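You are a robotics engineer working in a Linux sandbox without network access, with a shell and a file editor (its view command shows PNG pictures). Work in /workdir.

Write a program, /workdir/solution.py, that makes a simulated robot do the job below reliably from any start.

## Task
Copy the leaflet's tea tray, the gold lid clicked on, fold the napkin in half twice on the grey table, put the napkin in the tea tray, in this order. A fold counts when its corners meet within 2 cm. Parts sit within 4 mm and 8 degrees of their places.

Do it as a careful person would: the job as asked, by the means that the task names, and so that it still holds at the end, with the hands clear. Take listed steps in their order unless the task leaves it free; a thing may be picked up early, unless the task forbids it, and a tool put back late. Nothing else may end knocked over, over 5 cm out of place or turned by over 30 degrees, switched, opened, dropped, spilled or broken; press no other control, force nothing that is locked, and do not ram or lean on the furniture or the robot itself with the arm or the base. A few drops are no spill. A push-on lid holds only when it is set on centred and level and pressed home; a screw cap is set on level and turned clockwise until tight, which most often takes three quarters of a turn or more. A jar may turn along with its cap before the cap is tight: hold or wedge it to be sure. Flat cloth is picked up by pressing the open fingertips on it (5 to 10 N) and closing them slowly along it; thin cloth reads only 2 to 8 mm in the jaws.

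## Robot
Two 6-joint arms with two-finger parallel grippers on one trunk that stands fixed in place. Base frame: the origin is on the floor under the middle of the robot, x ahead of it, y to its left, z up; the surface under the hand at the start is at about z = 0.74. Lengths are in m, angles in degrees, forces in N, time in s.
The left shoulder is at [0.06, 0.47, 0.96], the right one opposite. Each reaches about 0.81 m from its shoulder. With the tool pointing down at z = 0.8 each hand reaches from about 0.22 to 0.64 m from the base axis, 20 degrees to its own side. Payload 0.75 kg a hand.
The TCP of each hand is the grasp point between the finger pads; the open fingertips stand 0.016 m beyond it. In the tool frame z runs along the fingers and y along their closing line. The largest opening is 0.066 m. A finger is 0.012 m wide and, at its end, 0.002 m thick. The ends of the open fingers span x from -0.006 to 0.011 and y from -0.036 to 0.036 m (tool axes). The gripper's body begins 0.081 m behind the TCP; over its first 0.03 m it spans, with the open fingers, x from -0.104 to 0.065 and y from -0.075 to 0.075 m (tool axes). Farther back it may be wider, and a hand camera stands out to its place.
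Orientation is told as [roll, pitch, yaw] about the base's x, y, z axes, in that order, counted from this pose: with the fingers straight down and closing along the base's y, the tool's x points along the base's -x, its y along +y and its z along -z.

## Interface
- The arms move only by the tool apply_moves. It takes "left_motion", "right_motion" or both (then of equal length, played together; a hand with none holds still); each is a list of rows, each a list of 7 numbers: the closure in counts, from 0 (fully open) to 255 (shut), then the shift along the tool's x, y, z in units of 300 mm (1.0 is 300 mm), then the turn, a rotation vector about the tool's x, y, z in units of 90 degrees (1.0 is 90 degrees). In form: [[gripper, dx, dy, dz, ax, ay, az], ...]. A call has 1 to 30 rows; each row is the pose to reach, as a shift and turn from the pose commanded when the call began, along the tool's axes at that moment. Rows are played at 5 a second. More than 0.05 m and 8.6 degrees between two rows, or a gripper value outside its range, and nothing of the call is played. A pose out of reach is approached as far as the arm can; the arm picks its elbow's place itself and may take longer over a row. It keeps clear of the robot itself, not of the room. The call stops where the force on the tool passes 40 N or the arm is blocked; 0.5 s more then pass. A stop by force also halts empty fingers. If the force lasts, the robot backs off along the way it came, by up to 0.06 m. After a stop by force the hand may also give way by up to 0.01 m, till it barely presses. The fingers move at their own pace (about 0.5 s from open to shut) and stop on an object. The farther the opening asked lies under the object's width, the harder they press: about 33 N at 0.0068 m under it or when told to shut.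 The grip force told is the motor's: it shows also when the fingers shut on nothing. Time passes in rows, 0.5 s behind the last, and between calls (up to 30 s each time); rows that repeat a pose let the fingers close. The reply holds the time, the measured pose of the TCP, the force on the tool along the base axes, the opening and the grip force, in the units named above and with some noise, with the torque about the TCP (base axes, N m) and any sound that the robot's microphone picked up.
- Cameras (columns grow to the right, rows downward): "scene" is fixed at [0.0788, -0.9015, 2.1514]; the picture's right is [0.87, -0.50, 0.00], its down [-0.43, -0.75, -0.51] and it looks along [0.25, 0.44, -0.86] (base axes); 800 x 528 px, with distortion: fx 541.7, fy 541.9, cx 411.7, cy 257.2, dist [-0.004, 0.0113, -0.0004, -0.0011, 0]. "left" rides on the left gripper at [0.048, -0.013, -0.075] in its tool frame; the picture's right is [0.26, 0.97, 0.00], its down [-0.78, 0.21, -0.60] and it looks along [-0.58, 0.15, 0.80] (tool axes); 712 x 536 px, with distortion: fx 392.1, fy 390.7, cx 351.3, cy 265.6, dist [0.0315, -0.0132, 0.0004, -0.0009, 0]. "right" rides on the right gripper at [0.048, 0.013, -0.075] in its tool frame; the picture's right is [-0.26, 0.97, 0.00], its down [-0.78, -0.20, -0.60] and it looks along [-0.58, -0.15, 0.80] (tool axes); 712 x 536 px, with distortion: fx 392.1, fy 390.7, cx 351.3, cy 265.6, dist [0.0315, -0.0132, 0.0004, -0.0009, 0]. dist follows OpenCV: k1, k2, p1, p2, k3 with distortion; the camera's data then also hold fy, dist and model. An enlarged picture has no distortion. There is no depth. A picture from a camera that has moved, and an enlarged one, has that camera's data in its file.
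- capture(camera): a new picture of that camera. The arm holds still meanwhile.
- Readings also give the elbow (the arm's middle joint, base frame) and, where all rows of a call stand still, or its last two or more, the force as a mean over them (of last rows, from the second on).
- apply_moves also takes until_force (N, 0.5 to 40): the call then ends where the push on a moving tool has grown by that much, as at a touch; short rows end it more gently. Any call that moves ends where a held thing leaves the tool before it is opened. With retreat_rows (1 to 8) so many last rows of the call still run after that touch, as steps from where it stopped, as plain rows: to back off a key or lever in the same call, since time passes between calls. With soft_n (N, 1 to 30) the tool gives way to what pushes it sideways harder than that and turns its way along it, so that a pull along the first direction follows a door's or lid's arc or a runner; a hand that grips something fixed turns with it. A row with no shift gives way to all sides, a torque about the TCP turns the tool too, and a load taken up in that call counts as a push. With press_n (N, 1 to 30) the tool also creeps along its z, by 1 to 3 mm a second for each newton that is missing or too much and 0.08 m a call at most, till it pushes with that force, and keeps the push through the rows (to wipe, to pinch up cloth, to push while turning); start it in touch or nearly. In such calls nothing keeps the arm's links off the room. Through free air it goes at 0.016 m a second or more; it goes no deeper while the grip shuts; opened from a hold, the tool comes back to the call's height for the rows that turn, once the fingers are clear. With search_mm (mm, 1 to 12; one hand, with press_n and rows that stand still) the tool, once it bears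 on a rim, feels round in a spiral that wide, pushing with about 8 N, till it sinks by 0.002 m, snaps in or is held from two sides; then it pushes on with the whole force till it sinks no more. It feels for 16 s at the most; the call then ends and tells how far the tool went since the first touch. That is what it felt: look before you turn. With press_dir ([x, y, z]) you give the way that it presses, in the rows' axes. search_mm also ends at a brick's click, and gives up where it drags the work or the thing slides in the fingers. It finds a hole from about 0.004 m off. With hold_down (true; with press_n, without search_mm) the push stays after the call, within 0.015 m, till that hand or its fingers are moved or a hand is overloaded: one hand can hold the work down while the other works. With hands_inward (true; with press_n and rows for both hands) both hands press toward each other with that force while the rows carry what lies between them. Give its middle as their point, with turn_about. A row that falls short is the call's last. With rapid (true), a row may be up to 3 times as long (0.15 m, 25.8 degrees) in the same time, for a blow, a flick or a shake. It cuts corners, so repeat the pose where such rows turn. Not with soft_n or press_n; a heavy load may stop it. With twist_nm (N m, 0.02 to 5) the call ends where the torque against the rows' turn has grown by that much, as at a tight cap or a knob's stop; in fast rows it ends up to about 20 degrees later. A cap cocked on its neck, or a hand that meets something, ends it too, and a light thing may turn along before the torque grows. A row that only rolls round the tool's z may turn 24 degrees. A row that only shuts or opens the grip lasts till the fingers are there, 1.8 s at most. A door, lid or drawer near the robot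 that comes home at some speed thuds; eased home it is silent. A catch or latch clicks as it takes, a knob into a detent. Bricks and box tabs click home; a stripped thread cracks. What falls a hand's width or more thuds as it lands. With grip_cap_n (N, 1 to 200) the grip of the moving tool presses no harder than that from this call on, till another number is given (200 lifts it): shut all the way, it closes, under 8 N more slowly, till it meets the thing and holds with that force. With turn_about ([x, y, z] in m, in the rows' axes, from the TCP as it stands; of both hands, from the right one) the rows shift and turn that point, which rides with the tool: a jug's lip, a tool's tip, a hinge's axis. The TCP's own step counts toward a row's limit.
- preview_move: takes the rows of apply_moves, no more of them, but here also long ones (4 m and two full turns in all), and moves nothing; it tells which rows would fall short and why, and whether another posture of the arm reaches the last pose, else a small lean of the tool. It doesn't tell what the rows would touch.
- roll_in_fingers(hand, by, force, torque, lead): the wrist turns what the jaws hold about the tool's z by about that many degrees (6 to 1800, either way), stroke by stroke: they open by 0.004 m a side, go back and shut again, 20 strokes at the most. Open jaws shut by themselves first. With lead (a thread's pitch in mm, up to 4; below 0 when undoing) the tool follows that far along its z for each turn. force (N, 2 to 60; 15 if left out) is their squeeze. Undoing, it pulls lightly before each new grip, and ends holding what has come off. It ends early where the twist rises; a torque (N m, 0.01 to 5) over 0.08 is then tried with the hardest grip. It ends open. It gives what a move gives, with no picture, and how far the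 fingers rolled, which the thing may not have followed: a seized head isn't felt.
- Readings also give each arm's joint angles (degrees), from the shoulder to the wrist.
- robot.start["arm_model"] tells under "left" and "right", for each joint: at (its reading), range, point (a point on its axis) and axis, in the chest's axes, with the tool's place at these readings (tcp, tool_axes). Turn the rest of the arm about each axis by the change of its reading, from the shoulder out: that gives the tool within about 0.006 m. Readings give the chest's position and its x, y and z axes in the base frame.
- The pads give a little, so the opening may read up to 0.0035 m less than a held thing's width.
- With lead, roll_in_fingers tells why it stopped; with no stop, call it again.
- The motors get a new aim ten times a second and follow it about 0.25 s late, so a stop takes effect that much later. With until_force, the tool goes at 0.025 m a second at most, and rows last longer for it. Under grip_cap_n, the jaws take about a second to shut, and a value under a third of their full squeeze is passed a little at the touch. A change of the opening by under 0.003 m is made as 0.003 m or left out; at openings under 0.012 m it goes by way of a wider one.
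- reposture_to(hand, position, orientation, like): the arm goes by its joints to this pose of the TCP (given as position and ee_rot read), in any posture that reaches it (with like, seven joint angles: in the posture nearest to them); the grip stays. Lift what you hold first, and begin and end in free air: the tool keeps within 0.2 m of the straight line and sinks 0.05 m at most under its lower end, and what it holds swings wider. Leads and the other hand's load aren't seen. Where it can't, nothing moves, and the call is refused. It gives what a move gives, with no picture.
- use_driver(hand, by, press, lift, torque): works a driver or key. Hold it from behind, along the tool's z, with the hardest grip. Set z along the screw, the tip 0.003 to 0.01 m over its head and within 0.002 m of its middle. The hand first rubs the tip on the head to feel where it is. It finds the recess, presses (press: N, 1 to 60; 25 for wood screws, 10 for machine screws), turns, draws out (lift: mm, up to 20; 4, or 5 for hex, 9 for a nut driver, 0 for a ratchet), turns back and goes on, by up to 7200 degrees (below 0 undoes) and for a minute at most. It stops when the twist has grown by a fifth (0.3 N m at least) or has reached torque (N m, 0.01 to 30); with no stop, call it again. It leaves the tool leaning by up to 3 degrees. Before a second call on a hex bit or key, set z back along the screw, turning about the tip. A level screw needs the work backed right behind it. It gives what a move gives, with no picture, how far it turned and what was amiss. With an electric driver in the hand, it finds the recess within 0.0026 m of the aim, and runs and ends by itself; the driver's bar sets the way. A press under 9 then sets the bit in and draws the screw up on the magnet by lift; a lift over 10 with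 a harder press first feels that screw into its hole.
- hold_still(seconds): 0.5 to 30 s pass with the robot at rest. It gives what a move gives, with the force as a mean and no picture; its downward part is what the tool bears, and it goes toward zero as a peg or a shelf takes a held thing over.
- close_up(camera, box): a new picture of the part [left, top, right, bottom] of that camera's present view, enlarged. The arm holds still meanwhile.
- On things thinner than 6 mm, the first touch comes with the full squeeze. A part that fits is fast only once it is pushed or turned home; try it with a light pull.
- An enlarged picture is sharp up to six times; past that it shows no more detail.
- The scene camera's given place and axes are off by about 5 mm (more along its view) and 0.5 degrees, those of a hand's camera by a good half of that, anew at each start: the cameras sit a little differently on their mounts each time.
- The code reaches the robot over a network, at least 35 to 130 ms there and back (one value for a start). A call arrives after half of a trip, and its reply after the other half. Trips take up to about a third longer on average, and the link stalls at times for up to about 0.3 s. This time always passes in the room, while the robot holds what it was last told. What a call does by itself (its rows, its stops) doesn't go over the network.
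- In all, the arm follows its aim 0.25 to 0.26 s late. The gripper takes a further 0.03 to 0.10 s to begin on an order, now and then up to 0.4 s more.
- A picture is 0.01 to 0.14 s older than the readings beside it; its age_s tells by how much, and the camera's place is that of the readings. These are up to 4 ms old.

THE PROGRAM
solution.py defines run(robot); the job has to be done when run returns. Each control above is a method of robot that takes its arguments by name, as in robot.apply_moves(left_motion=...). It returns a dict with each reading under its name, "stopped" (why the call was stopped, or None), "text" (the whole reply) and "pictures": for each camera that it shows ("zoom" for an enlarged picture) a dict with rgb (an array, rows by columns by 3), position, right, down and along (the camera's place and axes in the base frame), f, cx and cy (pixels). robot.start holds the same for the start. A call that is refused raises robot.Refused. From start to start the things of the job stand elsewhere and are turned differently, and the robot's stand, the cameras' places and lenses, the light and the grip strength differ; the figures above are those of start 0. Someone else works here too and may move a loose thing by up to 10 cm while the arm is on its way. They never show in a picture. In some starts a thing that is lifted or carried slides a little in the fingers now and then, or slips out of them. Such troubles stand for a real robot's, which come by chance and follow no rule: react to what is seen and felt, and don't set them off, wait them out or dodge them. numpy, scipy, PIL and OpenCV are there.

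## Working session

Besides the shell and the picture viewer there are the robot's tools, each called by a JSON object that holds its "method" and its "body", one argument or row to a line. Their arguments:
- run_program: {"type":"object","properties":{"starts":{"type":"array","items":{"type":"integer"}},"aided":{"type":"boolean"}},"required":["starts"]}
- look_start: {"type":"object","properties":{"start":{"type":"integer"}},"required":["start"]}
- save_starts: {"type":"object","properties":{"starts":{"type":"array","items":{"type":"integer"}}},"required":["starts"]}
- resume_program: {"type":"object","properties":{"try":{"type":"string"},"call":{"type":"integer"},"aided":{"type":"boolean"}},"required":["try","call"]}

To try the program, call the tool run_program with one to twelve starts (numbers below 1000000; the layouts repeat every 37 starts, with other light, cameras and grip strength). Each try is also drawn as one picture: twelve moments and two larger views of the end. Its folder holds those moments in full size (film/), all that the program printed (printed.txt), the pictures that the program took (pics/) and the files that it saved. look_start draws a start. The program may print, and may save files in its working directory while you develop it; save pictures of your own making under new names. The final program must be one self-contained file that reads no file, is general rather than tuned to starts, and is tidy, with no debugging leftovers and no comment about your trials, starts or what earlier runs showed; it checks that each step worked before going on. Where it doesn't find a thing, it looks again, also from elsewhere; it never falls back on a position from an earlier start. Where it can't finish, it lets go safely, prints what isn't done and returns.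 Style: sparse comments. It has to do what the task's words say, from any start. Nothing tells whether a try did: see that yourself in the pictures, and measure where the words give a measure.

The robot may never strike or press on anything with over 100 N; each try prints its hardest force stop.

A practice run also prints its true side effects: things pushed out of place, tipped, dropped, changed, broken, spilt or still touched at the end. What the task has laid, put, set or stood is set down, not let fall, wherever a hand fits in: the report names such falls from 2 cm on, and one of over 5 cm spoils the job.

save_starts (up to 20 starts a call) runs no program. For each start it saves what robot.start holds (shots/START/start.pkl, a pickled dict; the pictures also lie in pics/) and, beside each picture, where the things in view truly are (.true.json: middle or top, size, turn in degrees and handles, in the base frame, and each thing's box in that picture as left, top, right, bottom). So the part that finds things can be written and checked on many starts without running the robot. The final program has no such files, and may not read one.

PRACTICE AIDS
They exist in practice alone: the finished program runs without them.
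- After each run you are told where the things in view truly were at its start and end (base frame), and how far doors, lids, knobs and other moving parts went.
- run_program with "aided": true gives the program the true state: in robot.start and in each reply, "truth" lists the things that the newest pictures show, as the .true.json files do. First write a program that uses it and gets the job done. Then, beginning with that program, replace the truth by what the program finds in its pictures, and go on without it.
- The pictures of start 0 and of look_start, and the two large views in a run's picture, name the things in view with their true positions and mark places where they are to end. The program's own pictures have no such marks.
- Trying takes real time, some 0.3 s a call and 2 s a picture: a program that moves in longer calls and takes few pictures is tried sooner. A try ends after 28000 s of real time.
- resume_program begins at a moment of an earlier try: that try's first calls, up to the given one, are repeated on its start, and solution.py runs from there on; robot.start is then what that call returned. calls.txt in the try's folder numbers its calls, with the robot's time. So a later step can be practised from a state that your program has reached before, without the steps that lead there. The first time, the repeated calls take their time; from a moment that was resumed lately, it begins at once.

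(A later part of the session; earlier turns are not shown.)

```bash
cd /workdir; cat src/d_job.py
```

```text
PARTS_AREA, MIDDLE_AREA = ((0.2, 0.0), (0.84, 0.66)), ((0.2, -0.34), (0.74, 0.06))


def clearance(points, things):
    """The least distance from points to the things, taken as cylinders."""
    least = 1.0
    for thing in things:
        offsets = points - thing.place
        z = offsets @ thing.axis
        out = np.sqrt(np.maximum((offsets ** 2).sum(-1) - z ** 2, 0)) - thing.kind.radius
        up = np.maximum(z - thing.kind.height, -z)
        least = min(least, np.where((out > 0) & (up > 0), np.hypot(out, up), np.maximum(out, up)).min())
    return least


class Held:
    """A part in the fingers, with its pose in the tool frame."""

    def __init__(self, kind, local):
        self.kind, self.local = kind, local

    def seen_from(self, tool):
        return Fit(*compose(tool, self.local), self.kind)

    def tool_for(self, place, axis, axes):
        """The tool's pose, as near the given axes as can be, that stands the part on a place."""
        axes = swing(axes @ self.local[1][:, 2], axis) @ axes
        return place - axes @ self.local[0], axes


class Seat:
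    """A part's place in the tray's frame, how deep the part enters it, and the part that a lid is to sit on."""

    def __init__(self, spot, drop, base=None):
        self.spot, self.drop, self.base = spot, drop, base


class Bench:
    """The two arms and what they know of the table."""

    def __init__(self, robot):
        readings = dict(robot.start)
        self.left, self.right = self.arms = [Arm(robot, readings, side) for side in ("left", "right")]
        self.tray = Thing(None)
        self.loose, self.placed, self.landmarks = [], [], [self.tray]
        self.napkin = None

    def calibrate(self):
        calibrate(self.arms, self.landmarks)

    def doubt(self, arm):
        """How far the tilt of the arm's camera may be off."""
        count = sum(1 if thing.kind else 3 for thing in self.landmarks for look in thing.looks if look[0] is arm)
        return 0.05 if count < 8 else 0.02

    def obstacles(self, but=None):
        return [thing for thing in self.loose + self.placed if thing is not but]

    def on_tray(self, point):
        return self.tray.place + self.tray.axes @ point

    def over_tray(self, points, margin=0.0):
        return np.all(abs((points - self.tray.place) @ self.tray.axes[:, :2]) < TRAY_HALF + margin, -1)

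    def level(self, place):
        """The height of what lies under a place."""
        spot = (place - self.tray.place) @ self.tray.axes[:, :2]
        sunk = np.all((spot > BASIN[0]) & (spot < BASIN[1])) or norm(SOCKETS[:, :2] - spot).min() < 0.005
        return TABLE_Z + self.over_tray(place) * (TRAY_HEIGHT - SOCKET_DEPTH * sunk)

    def free(self, pose, margin=0.01):
        """Whether the open hand at that pose keeps off the things, the tray and the robot's own body."""
        points = pose[0] + hand_points(FULL_OPENING) @ pose[1].T
        above_tray = np.all(points[self.over_tray(points, margin), 2] > TABLE_Z + TRAY_HEIGHT + margin)
        return above_tray and clearance(points, self.obstacles()) > margin and points[:, 0].min() > 0.165

    def route(self, arm, goal, margin=0.014):
        """The lowest way to a pose, up, across and down, that keeps the hand and its load off everything."""
        start, points = arm.pose(), hand_points(FULL_OPENING if arm.held is None else arm.read("opening"))
        if arm.held:
            points = np.vstack([points, arm.held.local[0] + body_points(arm.held.kind) @ arm.held.local[1].T])
        across = np.cross(unit(at(goal[0] - start[0], 0)), UP)
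        middle = turn(turn_vector(goal[1] @ start[1].T) / 2) @ start[1]
        for lift in np.arange(0, 0.2, 0.015):
            for aside in (0, 0.05, -0.05, 0.1, -0.1):
                lows = [TABLE_Z + (0.022 if arm.held else 0.012) + 0.018 * self.over_tray(p, 0.05) - (points @ axes.T)[:, 2].min() + lift for p, axes in (start, goal)]
                ends = [(at(p, max(p[2], *lows)), axes) for p, axes in (start, goal)]
                stops = [ends[0]] + [((ends[0][0] + ends[1][0]) / 2 + aside * across, middle)] * bool(aside) + [ends[1]]
                poses = arm.line(stops[1:], 0.02, stops[0])
                if all(arm.reaches(*pose) and pose[0][0] > 0.23 for pose in poses):
                    if clearance(np.vstack([p + points @ axes.T for p, axes in poses[1:-1] or poses]), self.obstacles()) > margin:
                        return stops[int(norm(ends[0][0] - start[0]) < 0.002):] + [goal] * bool(norm(ends[1][0] - goal[0]) > 1e-6)
        return None

    def travel(self, arm, goal):
        for _ in range(3):
            stops = self.route(arm, goal) or self.route(arm, goal, 0.002)
            if stops is None:
                place, axes = arm.pose()
                stops = [(at(place, max(place[2], 0.95)), axes), self.rest_pose(arm, 0.97), (at(goal[0], max(goal[0][2], 0.95)), goal[1]), goal]
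            stopped = arm.move(*stops)["stopped"]
            self.check_hold(arm)
            if stopped:
                arm.resync()
            if not stopped or norm(arm.pose()[0] - goal[0]) < 0.012:
                return
            if "reach" not in stopped and "left the tool" not in stopped:
                break
        raise Trouble(f"the {arm.side} arm was stopped on its way: {stopped}")

    @staticmethod
    def check_hold(arm):
        if arm.held and arm.read("opening") < arm.held.kind.width * 0.6 - 0.004:
            name, arm.held = arm.held.kind.name, None
            raise Slipped(f"the {name} slipped out")

    @staticmethod
    def rest_pose(arm, z=0.95):
        return np.array([0.42, 0.33 * arm.outward, z]), hand_axes(-20 * arm.outward)

    def other(self, arm):
        return self.right if arm is self.left else self.left

    def park(self, arm):
        if arm.pose()[0][1] * arm.outward < 0.25:
            self.travel(arm, self.rest_pose(arm))

    @staticmethod
    def back_off(arm, height):
        """Lifts the open hand to where it sees what lies under it."""
        place, axes = arm.pose()
        arm.open_to(FULL_OPENING)
        arm.move((place + height * UP - 0.03 * at(axes[:, 2], 0) - 0.012 * axes[:, 0], axes))
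        arm.resync()

    @staticmethod
    def view_pose(arm, point, distance, swivel=0):
        """A pose from which the point shows clear of the fingers, from as straight above as the arm can."""
        ray = unit(np.array([0.002, 0, 0.06]) - arm.camera[0])
        for lean in range(-18, 50, 4):
            axes = hand_axes(arm.bearing(point) + swivel, lean)
            place = point - axes @ (arm.camera[0] + distance * ray)
            if arm.reaches(place, axes, 0.01) and place[0] > 0.24:
                return place, axes
        return None

    def notice(self, view, low, high):
        """Enters the loose parts that a picture shows within an area."""
        doubt, wanted, seen = self.doubt(view.arm), list(PARTS), []
        for thing in self.placed:
            wanted.remove(thing.kind)
        z = TABLE_Z + SOCKET_DEPTH * self.over_tray(at(np.add(low, high) / 2, TABLE_Z), -0.02)
        for fit in view.find_parts(dict.fromkeys(wanted), low, high, z, doubt, self.placed, self.loose):
            if any(norm((fit.place - thing.place)[:2]) < 0.035 for thing in self.placed):
                continue
            same = [thing for thing in self.loose if thing.kind is fit.kind and thing not in seen]
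            same.sort(key=lambda thing: norm((thing.place - fit.place)[:2]))
            known = same and any(look[0] is view.arm for look in same[0].looks)
            if same and norm((same[0].place - fit.place)[:2]) < 0.004 + 1.6 * doubt * norm(fit.place - view.eye) + 0.015 * (not known):
                thing = same[0]
            else:
                if same and len(same) + sum(thing.kind is fit.kind for thing in seen) >= wanted.count(fit.kind):
                    self.loose.remove(same[0])
                thing = Thing(fit.kind, self.level(fit.place))
                self.loose.append(thing)
                self.landmarks.append(thing)
            thing.seen(view, fit)
            seen.append(thing)
        self.calibrate()
        return seen

    def search(self, arm, low, high, found, distance=0.36):
        """Looks over an area, from the pose that shows most that is unseen, till found() or all is seen."""
        if found():
            return True
        self.park(self.other(arm))
        arm.open_to(FULL_OPENING)
        cells = np.array([(x, y, TABLE_Z + 0.02) for x in np.arange(low[0], high[0], 0.025) for y in np.arange(low[1], high[1], 0.025)])
        need = np.ones(len(cells))
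        poses = [self.view_pose(arm, cell, distance, swivel) for cell in cells[::1 + len(cells) // 65] for swivel in (-35, 0, 35)]
        poses = [pose for pose in poses if pose and self.free(pose) and pose[0][1] * arm.outward > -0.1]
        steep = [unit(compose(pose, arm.camera)[0] - cells)[:, 2] for pose in poses]
        shown = [(arm.margins(pose, cells) > 0.03) * np.clip(3 * sine - 1.6, 0, 0.9) for pose, sine in zip(poses, steep)]
        for _ in range(10):
            if found() or not poses:
                break
            gains = np.array(shown) @ need
            best = int(np.argmax(gains))
            if gains[best] < 4:
                break
            need *= 1 - shown.pop(best)
            self.travel(arm, poses.pop(best))
            self.notice(arm.look(), low, high)
        return bool(found())

    def all_known(self):
        return len(self.loose) + len(self.placed) >= len(PARTS)

    def locate(self, kind):
        def found():
            return [thing for thing in self.loose if thing.kind is kind]

        tray_area = self.tray.place[:2] - TRAY_HALF, self.tray.place[:2] + TRAY_HALF
        for arm, area, distance in ((self.left, PARTS_AREA, 0.36), (self.right, MIDDLE_AREA, 0.3), (self.right, tray_area, 0.25),
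                                    (self.left, PARTS_AREA, 0.22)):
            if self.search(arm, *area, found, distance):
                return min(found(), key=lambda thing: thing.place[1])
        raise GiveUp(f"the {kind.name} was not found standing on the table")

    def find_tray(self):
        arm = self.right
        for point in ((0.45, -0.38), (0.5, -0.28), (0.5, -0.5), (0.38, -0.2), (0.58, -0.4)):
            self.travel(arm, self.view_pose(arm, at(point, TABLE_Z), 0.38))
            view = arm.look()
            fit = view.find_tray(self.doubt(arm))
            if fit and fit.share > 0.6 - 0.02 * len(self.placed) and fit.count > 200:
                break
        else:
            raise GiveUp("the tray was not found")
        if self.tray.looks and norm((fit.place - self.tray.place)[:2]) > 0.008:
            self.tray = Thing(None)
            self.landmarks.append(self.tray)
        self.tray.seen(view, fit)
        self.calibrate()
        for thing in self.placed:
            thing.place = self.on_tray(thing.spot)
        for offset, distance, swivel in (((0.08, -0.06), 0.22, -30), ((0.08, 0.09), 0.2, 25)):
            pose = self.view_pose(arm, self.on_tray(at(offset, TRAY_HEIGHT)), distance, swivel)
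            if pose and self.free(pose):
                self.travel(arm, pose)
                self.see_tray(arm.look(), 2)

    def look_for_tray(self):
        """Finds the tray anew unless it still stands where it did."""
        self.right.open_to(FULL_OPENING)
        self.travel(self.right, self.view_pose(self.right, self.on_tray([0.02, 0.06, TRAY_HEIGHT]), 0.25))
        if not self.see_tray(self.right.look(), 2):
            self.find_tray()

    def see_tray(self, view, slack=1.0):
        things = self.obstacles() + ([view.arm.held.seen_from(view.tool)] if view.arm.held else [])
        mark = self.tray.axes.T @ (view.tool[0] - self.tray.place) * [1, 1, 0]

        def edges(place, axes, eye):
            return tray_edges(place - axes @ mark, axes, eye)

        spread = np.array([0.003, 0.003, 0.002, 0.008, 0.008, 0.01]) * slack
        fit = view.fit(edges, self.on_tray(mark), self.tray.axes, spread, things, TRAY_TINT)
        fit.place = fit.place - fit.axes @ mark
        LOG(f"    tray fit {fit.share:.2f} {fit.count} {np.round((fit.place + fit.axes @ mark - self.on_tray(mark)) * 1000, 1)}")
        if fit.share < (0.45 if fit.count > 30 else 0.7) or fit.count < 16:
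            return None
        if fit.count > 100:
            self.tray.seen(view, fit)
            self.calibrate()
        return fit

    @staticmethod
    def grasp_pose(kind, place, axes):
        return place + max(kind.grasp, 0.003 + 0.006 * norm(axes[:2, 2])) * UP - axes @ PINCH, axes

    def grasp_costs(self, arm, kind, place, lean, opening, things):
        """For each heading at which the hand can hold the part at that place: (cost, heading)."""
        points, costs = hand_points(opening), []
        for swivel in range(-120, 121, 10):
            tool, axes = self.grasp_pose(kind, place, hand_axes(arm.bearing(place) + swivel, lean))
            if arm.reaches(tool, axes, 0.003) and arm.reaches(tool + 0.04 * UP, axes, 0.002):
                hand = tool + points @ axes.T
                room = clearance(np.vstack([hand, hand + 0.025 * UP, hand - 0.03 * axes[:, 2]]), things)
                if room > 0.001 and hand[points[:, 2] < 0, 2].min() > TABLE_Z + 0.008:
                    tight = max(0.016 - room, 0) / 0.003
                    straight = max(0.45 - inverse(arm.side, tool, axes)[4], 0) / 0.1
                    stretch = max(arm.span(tool, axes) - 0.57, 0) / 0.015 + 3 * (not arm.reaches(tool, axes, 0.008))
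                    costs.append((tight ** 2 + straight ** 2 + stretch ** 2 + (swivel / 60) ** 2, arm.bearing(place) + swivel))
        return costs

    def plan(self, arm, thing, goals):
        """The hand's axes for taking the part, the goal to set it on, from a list of (place, cost), and the axes there."""
        kind, things, best = thing.kind, self.obstacles(thing), None
        for lean in range(0, 51, 5):
            if best and best[0] < (lean / 14) ** 2:
                break
            takes = self.grasp_costs(arm, kind, thing.place, lean, min(kind.width + 0.02, FULL_OPENING), things)
            for place, cost in goals if takes else ():
                near = [other for other in things if norm((other.place - place)[:2]) > 0.01]
                for put, heading in self.grasp_costs(arm, kind, place, lean, kind.width + 0.006, near):
                    total = (lean / 14) ** 2 + min(takes)[0] + cost + put
                    if best is None or total < best[0]:
                        best = total, hand_axes(min(takes)[1], lean), place, hand_axes(heading, lean)
        return best and best[1:]

    def on_napkin(self, place):
        """How far inside the flat napkin's edges a place lies."""
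        return cross(unit(np.roll(self.napkin, -1, 0) - self.napkin), place[:2] - self.napkin).min()

    def spots(self, but=None):
        """Free places between the arms where a part can wait for the right hand, with their costs."""
        spots = []
        for x in self.tray.place[0] - TRAY_HALF[0] + np.arange(0.012, 0.24, 0.02):
            for y in np.arange(-0.15, 0.1, 0.015):
                place = at((x, y), TABLE_Z)
                room, inside = clearance(place[None] + 0.005 * UP, self.obstacles(but)), self.on_napkin(place)
                left, right = (max(norm((place - arm.shoulder)[:2]) - 0.55, 0) for arm in self.arms)
                if room > 0.07 and not self.over_tray(place, 0.05):
                    cost = (right / 0.025) ** 2 + 30 * max(0.13 - room, 0) + 30 * max(0.35 - x, 0) + 20 * (abs(inside) < 0.04) + 3 * (inside > 0)
                    spots.append((cost + (left / 0.04) ** 2, place + 0.0015 * (inside > 0) * UP, cost))
        return [spot[1:] for spot in sorted(spots, key=lambda spot: spot[0])[:30:2]]

    def puckers(self, kind, place):
        """Whether the part must not be pressed down: the gold lid's thin rim would gather the cloth into the fingers."""
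        return kind is GOLD_LID and self.on_napkin(place) > -0.03 and not self.over_tray(place)

    def see_held(self, view, slack=1.0):
        held = view.arm.held
        guess = held.seen_from(view.tool)
        fit = view.fit_part(held.kind, guess.place, guess.axis, np.array([0.002, 0.002, 0.002, 0.04, 0.04, 0]) * slack)
        if fit.share < 0.5 and slack < 2:
            self.see_held(view, 3)
        elif fit.share > 0.4:
            held.local = relative(view.tool, (fit.place, fit.axes))
        LOG(f"    held {held.kind.name} share {fit.share:.2f} n {fit.count} moved {np.round((fit.place - guess.place) * 1000, 1)} tilt {np.round(np.degrees(fit.axis[:2]), 1)}")

    def take(self, arm, thing, goals):
        """Picks the part up, and returns the goal and the hand's axes for setting it down."""
        kind = thing.kind
        arm.open_to(FULL_OPENING)
        for _ in range(4):
            plan = self.plan(arm, thing, goals)
            if not plan:
                raise Trouble(f"the {arm.side} hand cannot get at the {kind.name}")
            tool, axes = self.grasp_pose(kind, thing.place, plan[0])
            above = max(kind.height - kind.grasp + 0.022, 0.04) * UP - 0.03 * at(axes[:, 2], 0) - 0.012 * axes[:, 0]
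            self.travel(arm, arm.drawn_in(tool + above, axes))
            arm.resync()
            expected = thing.place
            seen = self.notice(arm.look(), expected[:2] - 0.13, expected[:2] + 0.13)
            same = [other for other in seen if other.kind is kind and (other is thing or thing not in self.loose)]
            if not same:
                self.loose = [other for other in self.loose if other is not thing]
                raise Trouble(f"the {kind.name} is not where it was")
            thing = same[0]
            LOG(f"  take {kind.name} {arm.side} lean {np.degrees(np.arccos(-axes[2, 2])):.0f} off {np.round((thing.last_seen()[0] - expected) * 1000, 1)}")
            hand = tool + hand_points(kind.width) @ axes.T
            if norm((thing.place - expected)[:2]) < 0.012 and clearance(hand, self.obstacles(thing)) > 0:
                self.loose.remove(thing)
                arm.origin = thing.last_seen()[0], axes
                self.grasp(arm, kind, *arm.origin)
                return plan[1:]
        raise Trouble(f"the {kind.name} does not stay put")

    def grasp(self, arm, kind, place, axes):
        rising = self.puckers(kind, place)
        tool, axes = self.grasp_pose(kind, place - 0.001 * rising * UP, axes)
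        arm.open_to(kind.width + 0.02)
        over = tool + (kind.height - kind.grasp + 0.005) * UP
        arm.move((over, axes), step=0.015)
        arm.settle(over, axes, 0.0015, 2)
        arm.move((tool, axes), step=0.012)
        arm.settle(tool, axes, 0.0015, 2)
        if arm.pose()[0][2] - tool[2] > 0.003:
            arm.move((tool, axes), step=0.003)
        if rising:
            arm.creep_up(2)
        shift, turned_axes = relative(arm.pose(), (place, np.eye(3)))
        LOG(f"    before closing {np.round((arm.pose()[0] - tool) * 1000, 1)} {rising}")
        arm.open_to(0)
        if rising:
            arm.creep_up(4)
        else:
            arm.set_opening(0)
        LOG(f"    opening {arm.read('opening')} miss {np.round(axes.T @ (arm.pose()[0] - tool) * 1000, 1)}")
        if abs(arm.read("opening") + 0.0015 - kind.width) > 0.005:
            raise Slipped(f"the grasp missed the {kind.name}")
        arm.held = Held(kind, (shift - [0, (shift + turned_axes[:, 2] * kind.grasp)[1], 0], turned_axes))
        arm.move((tool + 0.015 * UP, axes), step=0.01)
        self.check_hold(arm)

    def let_go(self, arm, kind, extra):
        """Opens a little, and lifts the hand clear of the part."""
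        (place, axes), rise = arm.pose(), kind.height - kind.grasp + 0.008
        arm.relax()
        arm.set_opening(kind.width + extra)
        arm.held = None
        arm.move((place + rise * UP, axes), step=0.012)
        self.back_off(arm, max(0.022, 0.045 - rise))

    def set_down(self, arm, place, axes):
        held = arm.held
        tool, axes = held.tool_for(place, UP, axes)
        self.travel(arm, (tool + 0.022 * UP, axes))
        self.see_held(arm.look())
        tool, axes = held.tool_for(place, UP, axes)
        arm.move((tool + 0.006 * UP, axes), (tool + (0.003 if self.puckers(held.kind, place) else -0.0025) * UP, axes), step=0.004)
        self.check_hold(arm)
        LOG(f"    set down {np.round((arm.pose()[0] - tool) * 1000, 1)} F {arm.read('wrist_force')}")
        thing = Thing(held.kind, self.level(place))
        thing.place = at(held.seen_from(arm.pose()).place, thing.z)
        self.let_go(arm, held.kind, 0.014)
        self.loose.append(thing)
        self.landmarks.append(thing)
        self.notice(arm.look(), place[:2] - 0.05, place[:2] + 0.05)

    def check_tray(self, arm, axes):
        """Looks from over the basin whether the tray still stands where it did."""
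        for spot in ((-0.03, 0), (0, 0.06), (0, -0.06)):
            self.travel(arm, arm.drawn_in(*arm.held.tool_for(self.on_tray(at(spot, TRAY_HEIGHT + 0.022)), UP, axes)))
            view = arm.look()
            self.see_held(view)
            if self.see_tray(view, 2):
                return
        self.lose_tray(arm)

    def lose_tray(self, arm):
        self.put_back(arm)
        self.find_tray()
        raise Trouble("the tray is not where it was")

    def see_seat(self, view, seat, part):
        """Where the seat shows past the part that is over it: by the part that it is on, or else by the tray."""
        if seat.base:
            fit = view.fit_part(seat.base.kind, seat.base.place, UP, [0.003, 0.003, 0.0015, 0.008, 0.008, 0], self.obstacles(seat.base) + [part])
            LOG(f"    base fit {fit.share:.2f} {fit.count} {np.round((fit.place - seat.base.place) * 1000, 1)}")
            return fit.place + fit.axis * (seat.spot - seat.base.spot)[2] if fit.share > 0.45 and fit.count > 24 else None
        fit = self.see_tray(view)
        return compose(view.arm.pose(), relative(view.tool, (fit.place + fit.axes @ seat.spot, fit.axes)))[0] if fit else None

    def lower_into(self, arm, seat, axes):
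        held, goal, drop, shown = arm.held, self.on_tray(seat.spot), seat.drop, False
        tool, axes = held.tool_for(goal, UP, axes)
        self.travel(arm, (tool + (drop + 0.019) * UP, axes))
        for gap in (0.005, 0.003, 0.003):
            view = arm.look()
            self.see_held(view)
            seen = self.see_seat(view, seat, held.seen_from(view.tool))
            if seen is not None:
                goal, shown = seen, True
            elif gap < 0.005 and not shown:
                self.lose_tray(arm)
            tool, axes = held.tool_for(goal, UP, axes)
            miss = held.seen_from(arm.pose()).place - goal
            LOG(f"    over seat {np.round(miss * 1000, 1)}")
            if gap < 0.005 and norm(miss[:2]) < 0.001:
                break
            arm.settle(tool + (drop + gap) * UP, axes, 0.0006)
            self.check_hold(arm)
        arm.move((tool - 0.004 * UP, axes), step=0.003)
        self.check_hold(arm)
        LOG(f"    seated {np.round((arm.pose()[0] - tool) * 1000, 1)} F {arm.read('wrist_force')}")
        if arm.pose()[0][2] - tool[2] > drop / 2:
            arm.feel([[arm.grip] + [0] * 6] * 3, press_n=10, search_mm=4, press_dir=(axes.T @ -UP).tolist())
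            LOG(f"    searched {np.round((arm.pose()[0] - tool) * 1000, 1)}")

    @staticmethod
    def click_home(arm):
        for force in (14, 21, 28):
            if not arm.snapped:
                press({arm: force})
                LOG(f"    pressed {force} {arm.snapped} {np.round(arm.tips() * 1000, 1)} F {arm.read('wrist_force')}")

    def press_on_top(self, arm, thing):
        top, axes = thing.place + thing.kind.height * UP, arm.pose()[1]
        arm.open_to(0.012)
        glide([{arm: (top + 0.02 * UP, axes)}, {arm: (top + 0.002 * UP, axes)}], 0.008)
        self.click_home(arm)
        self.back_off(arm, 0.045)

    def inspect(self, arm, kind, seat):
        """Where the part that was let go over its seat shows, or None; and how it lies off the seat, in the tray's frame."""
        view, mark, goal = arm.look(), Thing(kind).mark, self.on_tray(seat.spot)
        seen = self.see_seat(view, seat, Fit(goal, np.eye(3), kind))
        goal = goal if seen is None else seen
        view.update()
        beside = [other for other in self.obstacles() if norm((other.place - goal)[:2]) > 0.02]
        for slack in (1, 4):
            fit = view.fit_part(kind, goal, UP, np.array([0.002, 0.002, 0.003, 0.04, 0.04, 0]) * slack, beside)
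            off = self.tray.axes.T @ (fit.place + fit.axes @ mark - goal) - mark
            LOG(f"    after {kind.name} share {fit.share:.2f} n {fit.count} off {np.round(off * 1000, 1)} tilt {np.round(np.degrees(fit.axis[:2]), 1)}")
            if fit.share > 0.45 and fit.count > 20:
                return fit, off
        return None, None

    def seat(self, arm, seat, axes):
        """Sets the held part on its seat, and takes it up again as long as it does not sit there."""
        kind, arm.snapped = arm.held.kind, False
        self.check_tray(arm, axes)
        for again in range(4):
            try:
                self.lower_into(arm, seat, axes)
                if kind is GOLD_LID and arm.synced:
                    self.click_home(arm)
            except Slipped as trouble:
                print(trouble)
            self.let_go(arm, kind, 0.008)
            fit, off = self.inspect(arm, kind, seat)
            if fit is None or norm(off[:2]) > 0.02:
                raise Slipped(f"the {kind.name} is not on its seat")
            within = 0.003 + 0.001 * again if kind is POT_LID else 0.008
            if norm(off[:2]) < within and off[2] < 0.0045 and norm(fit.axis[:2]) < 0.12 or arm.snapped:
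                thing = Thing(kind)
                thing.spot = seat.spot + np.clip(off, -0.001, 0.001) * [1, 1, 0]
                thing.place = self.on_tray(thing.spot)
                if kind is GOLD_LID and not arm.snapped:
                    self.press_on_top(arm, fit)
                if kind is not GOLD_LID or arm.snapped:
                    self.placed.append(thing)
                    return thing
            if again < 3:
                self.grasp(arm, kind, fit.place, axes)
        raise GiveUp(f"the {kind.name} does not go home")

    def install(self, kind, seat):
        """Brings a part to its seat. If the right hand cannot reach it, the left one first sets it nearer."""
        for _ in range(10):
            thing, arm = self.locate(kind), self.right
            goals, where = [(self.on_tray(seat.spot), 0)], thing.place[:2]
            try:
                if norm((thing.place - arm.shoulder)[:2]) < 0.63 and self.plan(arm, thing, goals):
                    self.park(self.left)
                    return self.seat(arm, seat, self.take(arm, thing, goals)[1])
                self.park(arm)
                arm = self.left
                self.set_down(arm, *self.take(arm, thing, self.spots(thing)))
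            except Trouble as trouble:
                print(trouble)
                if arm.held:
                    self.put_back(arm)
                if isinstance(trouble, Slipped):
                    where = arm.tips()[:2]
                    arm.set_opening(FULL_OPENING)
                    arm.move((arm.pose()[0] + 0.03 * UP, arm.pose()[1]))
                    self.back_off(arm, 0.04)
                    self.notice(arm.look(), where - 0.13, where + 0.13)
                self.search(arm, where - 0.16, where + 0.16, self.all_known, 0.25)
        raise GiveUp(f"the {kind.name} is not in its place")

    def put_back(self, arm):
        self.set_down(arm, *arm.origin)

    def survey(self):
        for arm in self.arms:
            arm.resync()
        self.find_tray()
        self.search(self.left, *PARTS_AREA, lambda: self.all_known() and self.doubt(self.left) < 0.03)

    def lay_tray(self):
        sockets = [Seat(at(socket, TRAY_HEIGHT - SOCKET_DEPTH), SOCKET_DEPTH) for socket in SOCKETS]
        cup = self.install(CUP, sockets[0])
        self.install(CUP, sockets[1])
        self.install(STRAINER, Seat(cup.spot + 0.028 * UP, 0.026))
        pot = self.install(POT, sockets[2])
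        caddy = self.install(CADDY, sockets[3])
        self.install(POT_LID, Seat(pot.spot + 0.068 * UP, 0.007, pot))
        self.install(GOLD_LID, Seat(caddy.spot + 0.056 * UP, 0.011, caddy))
```

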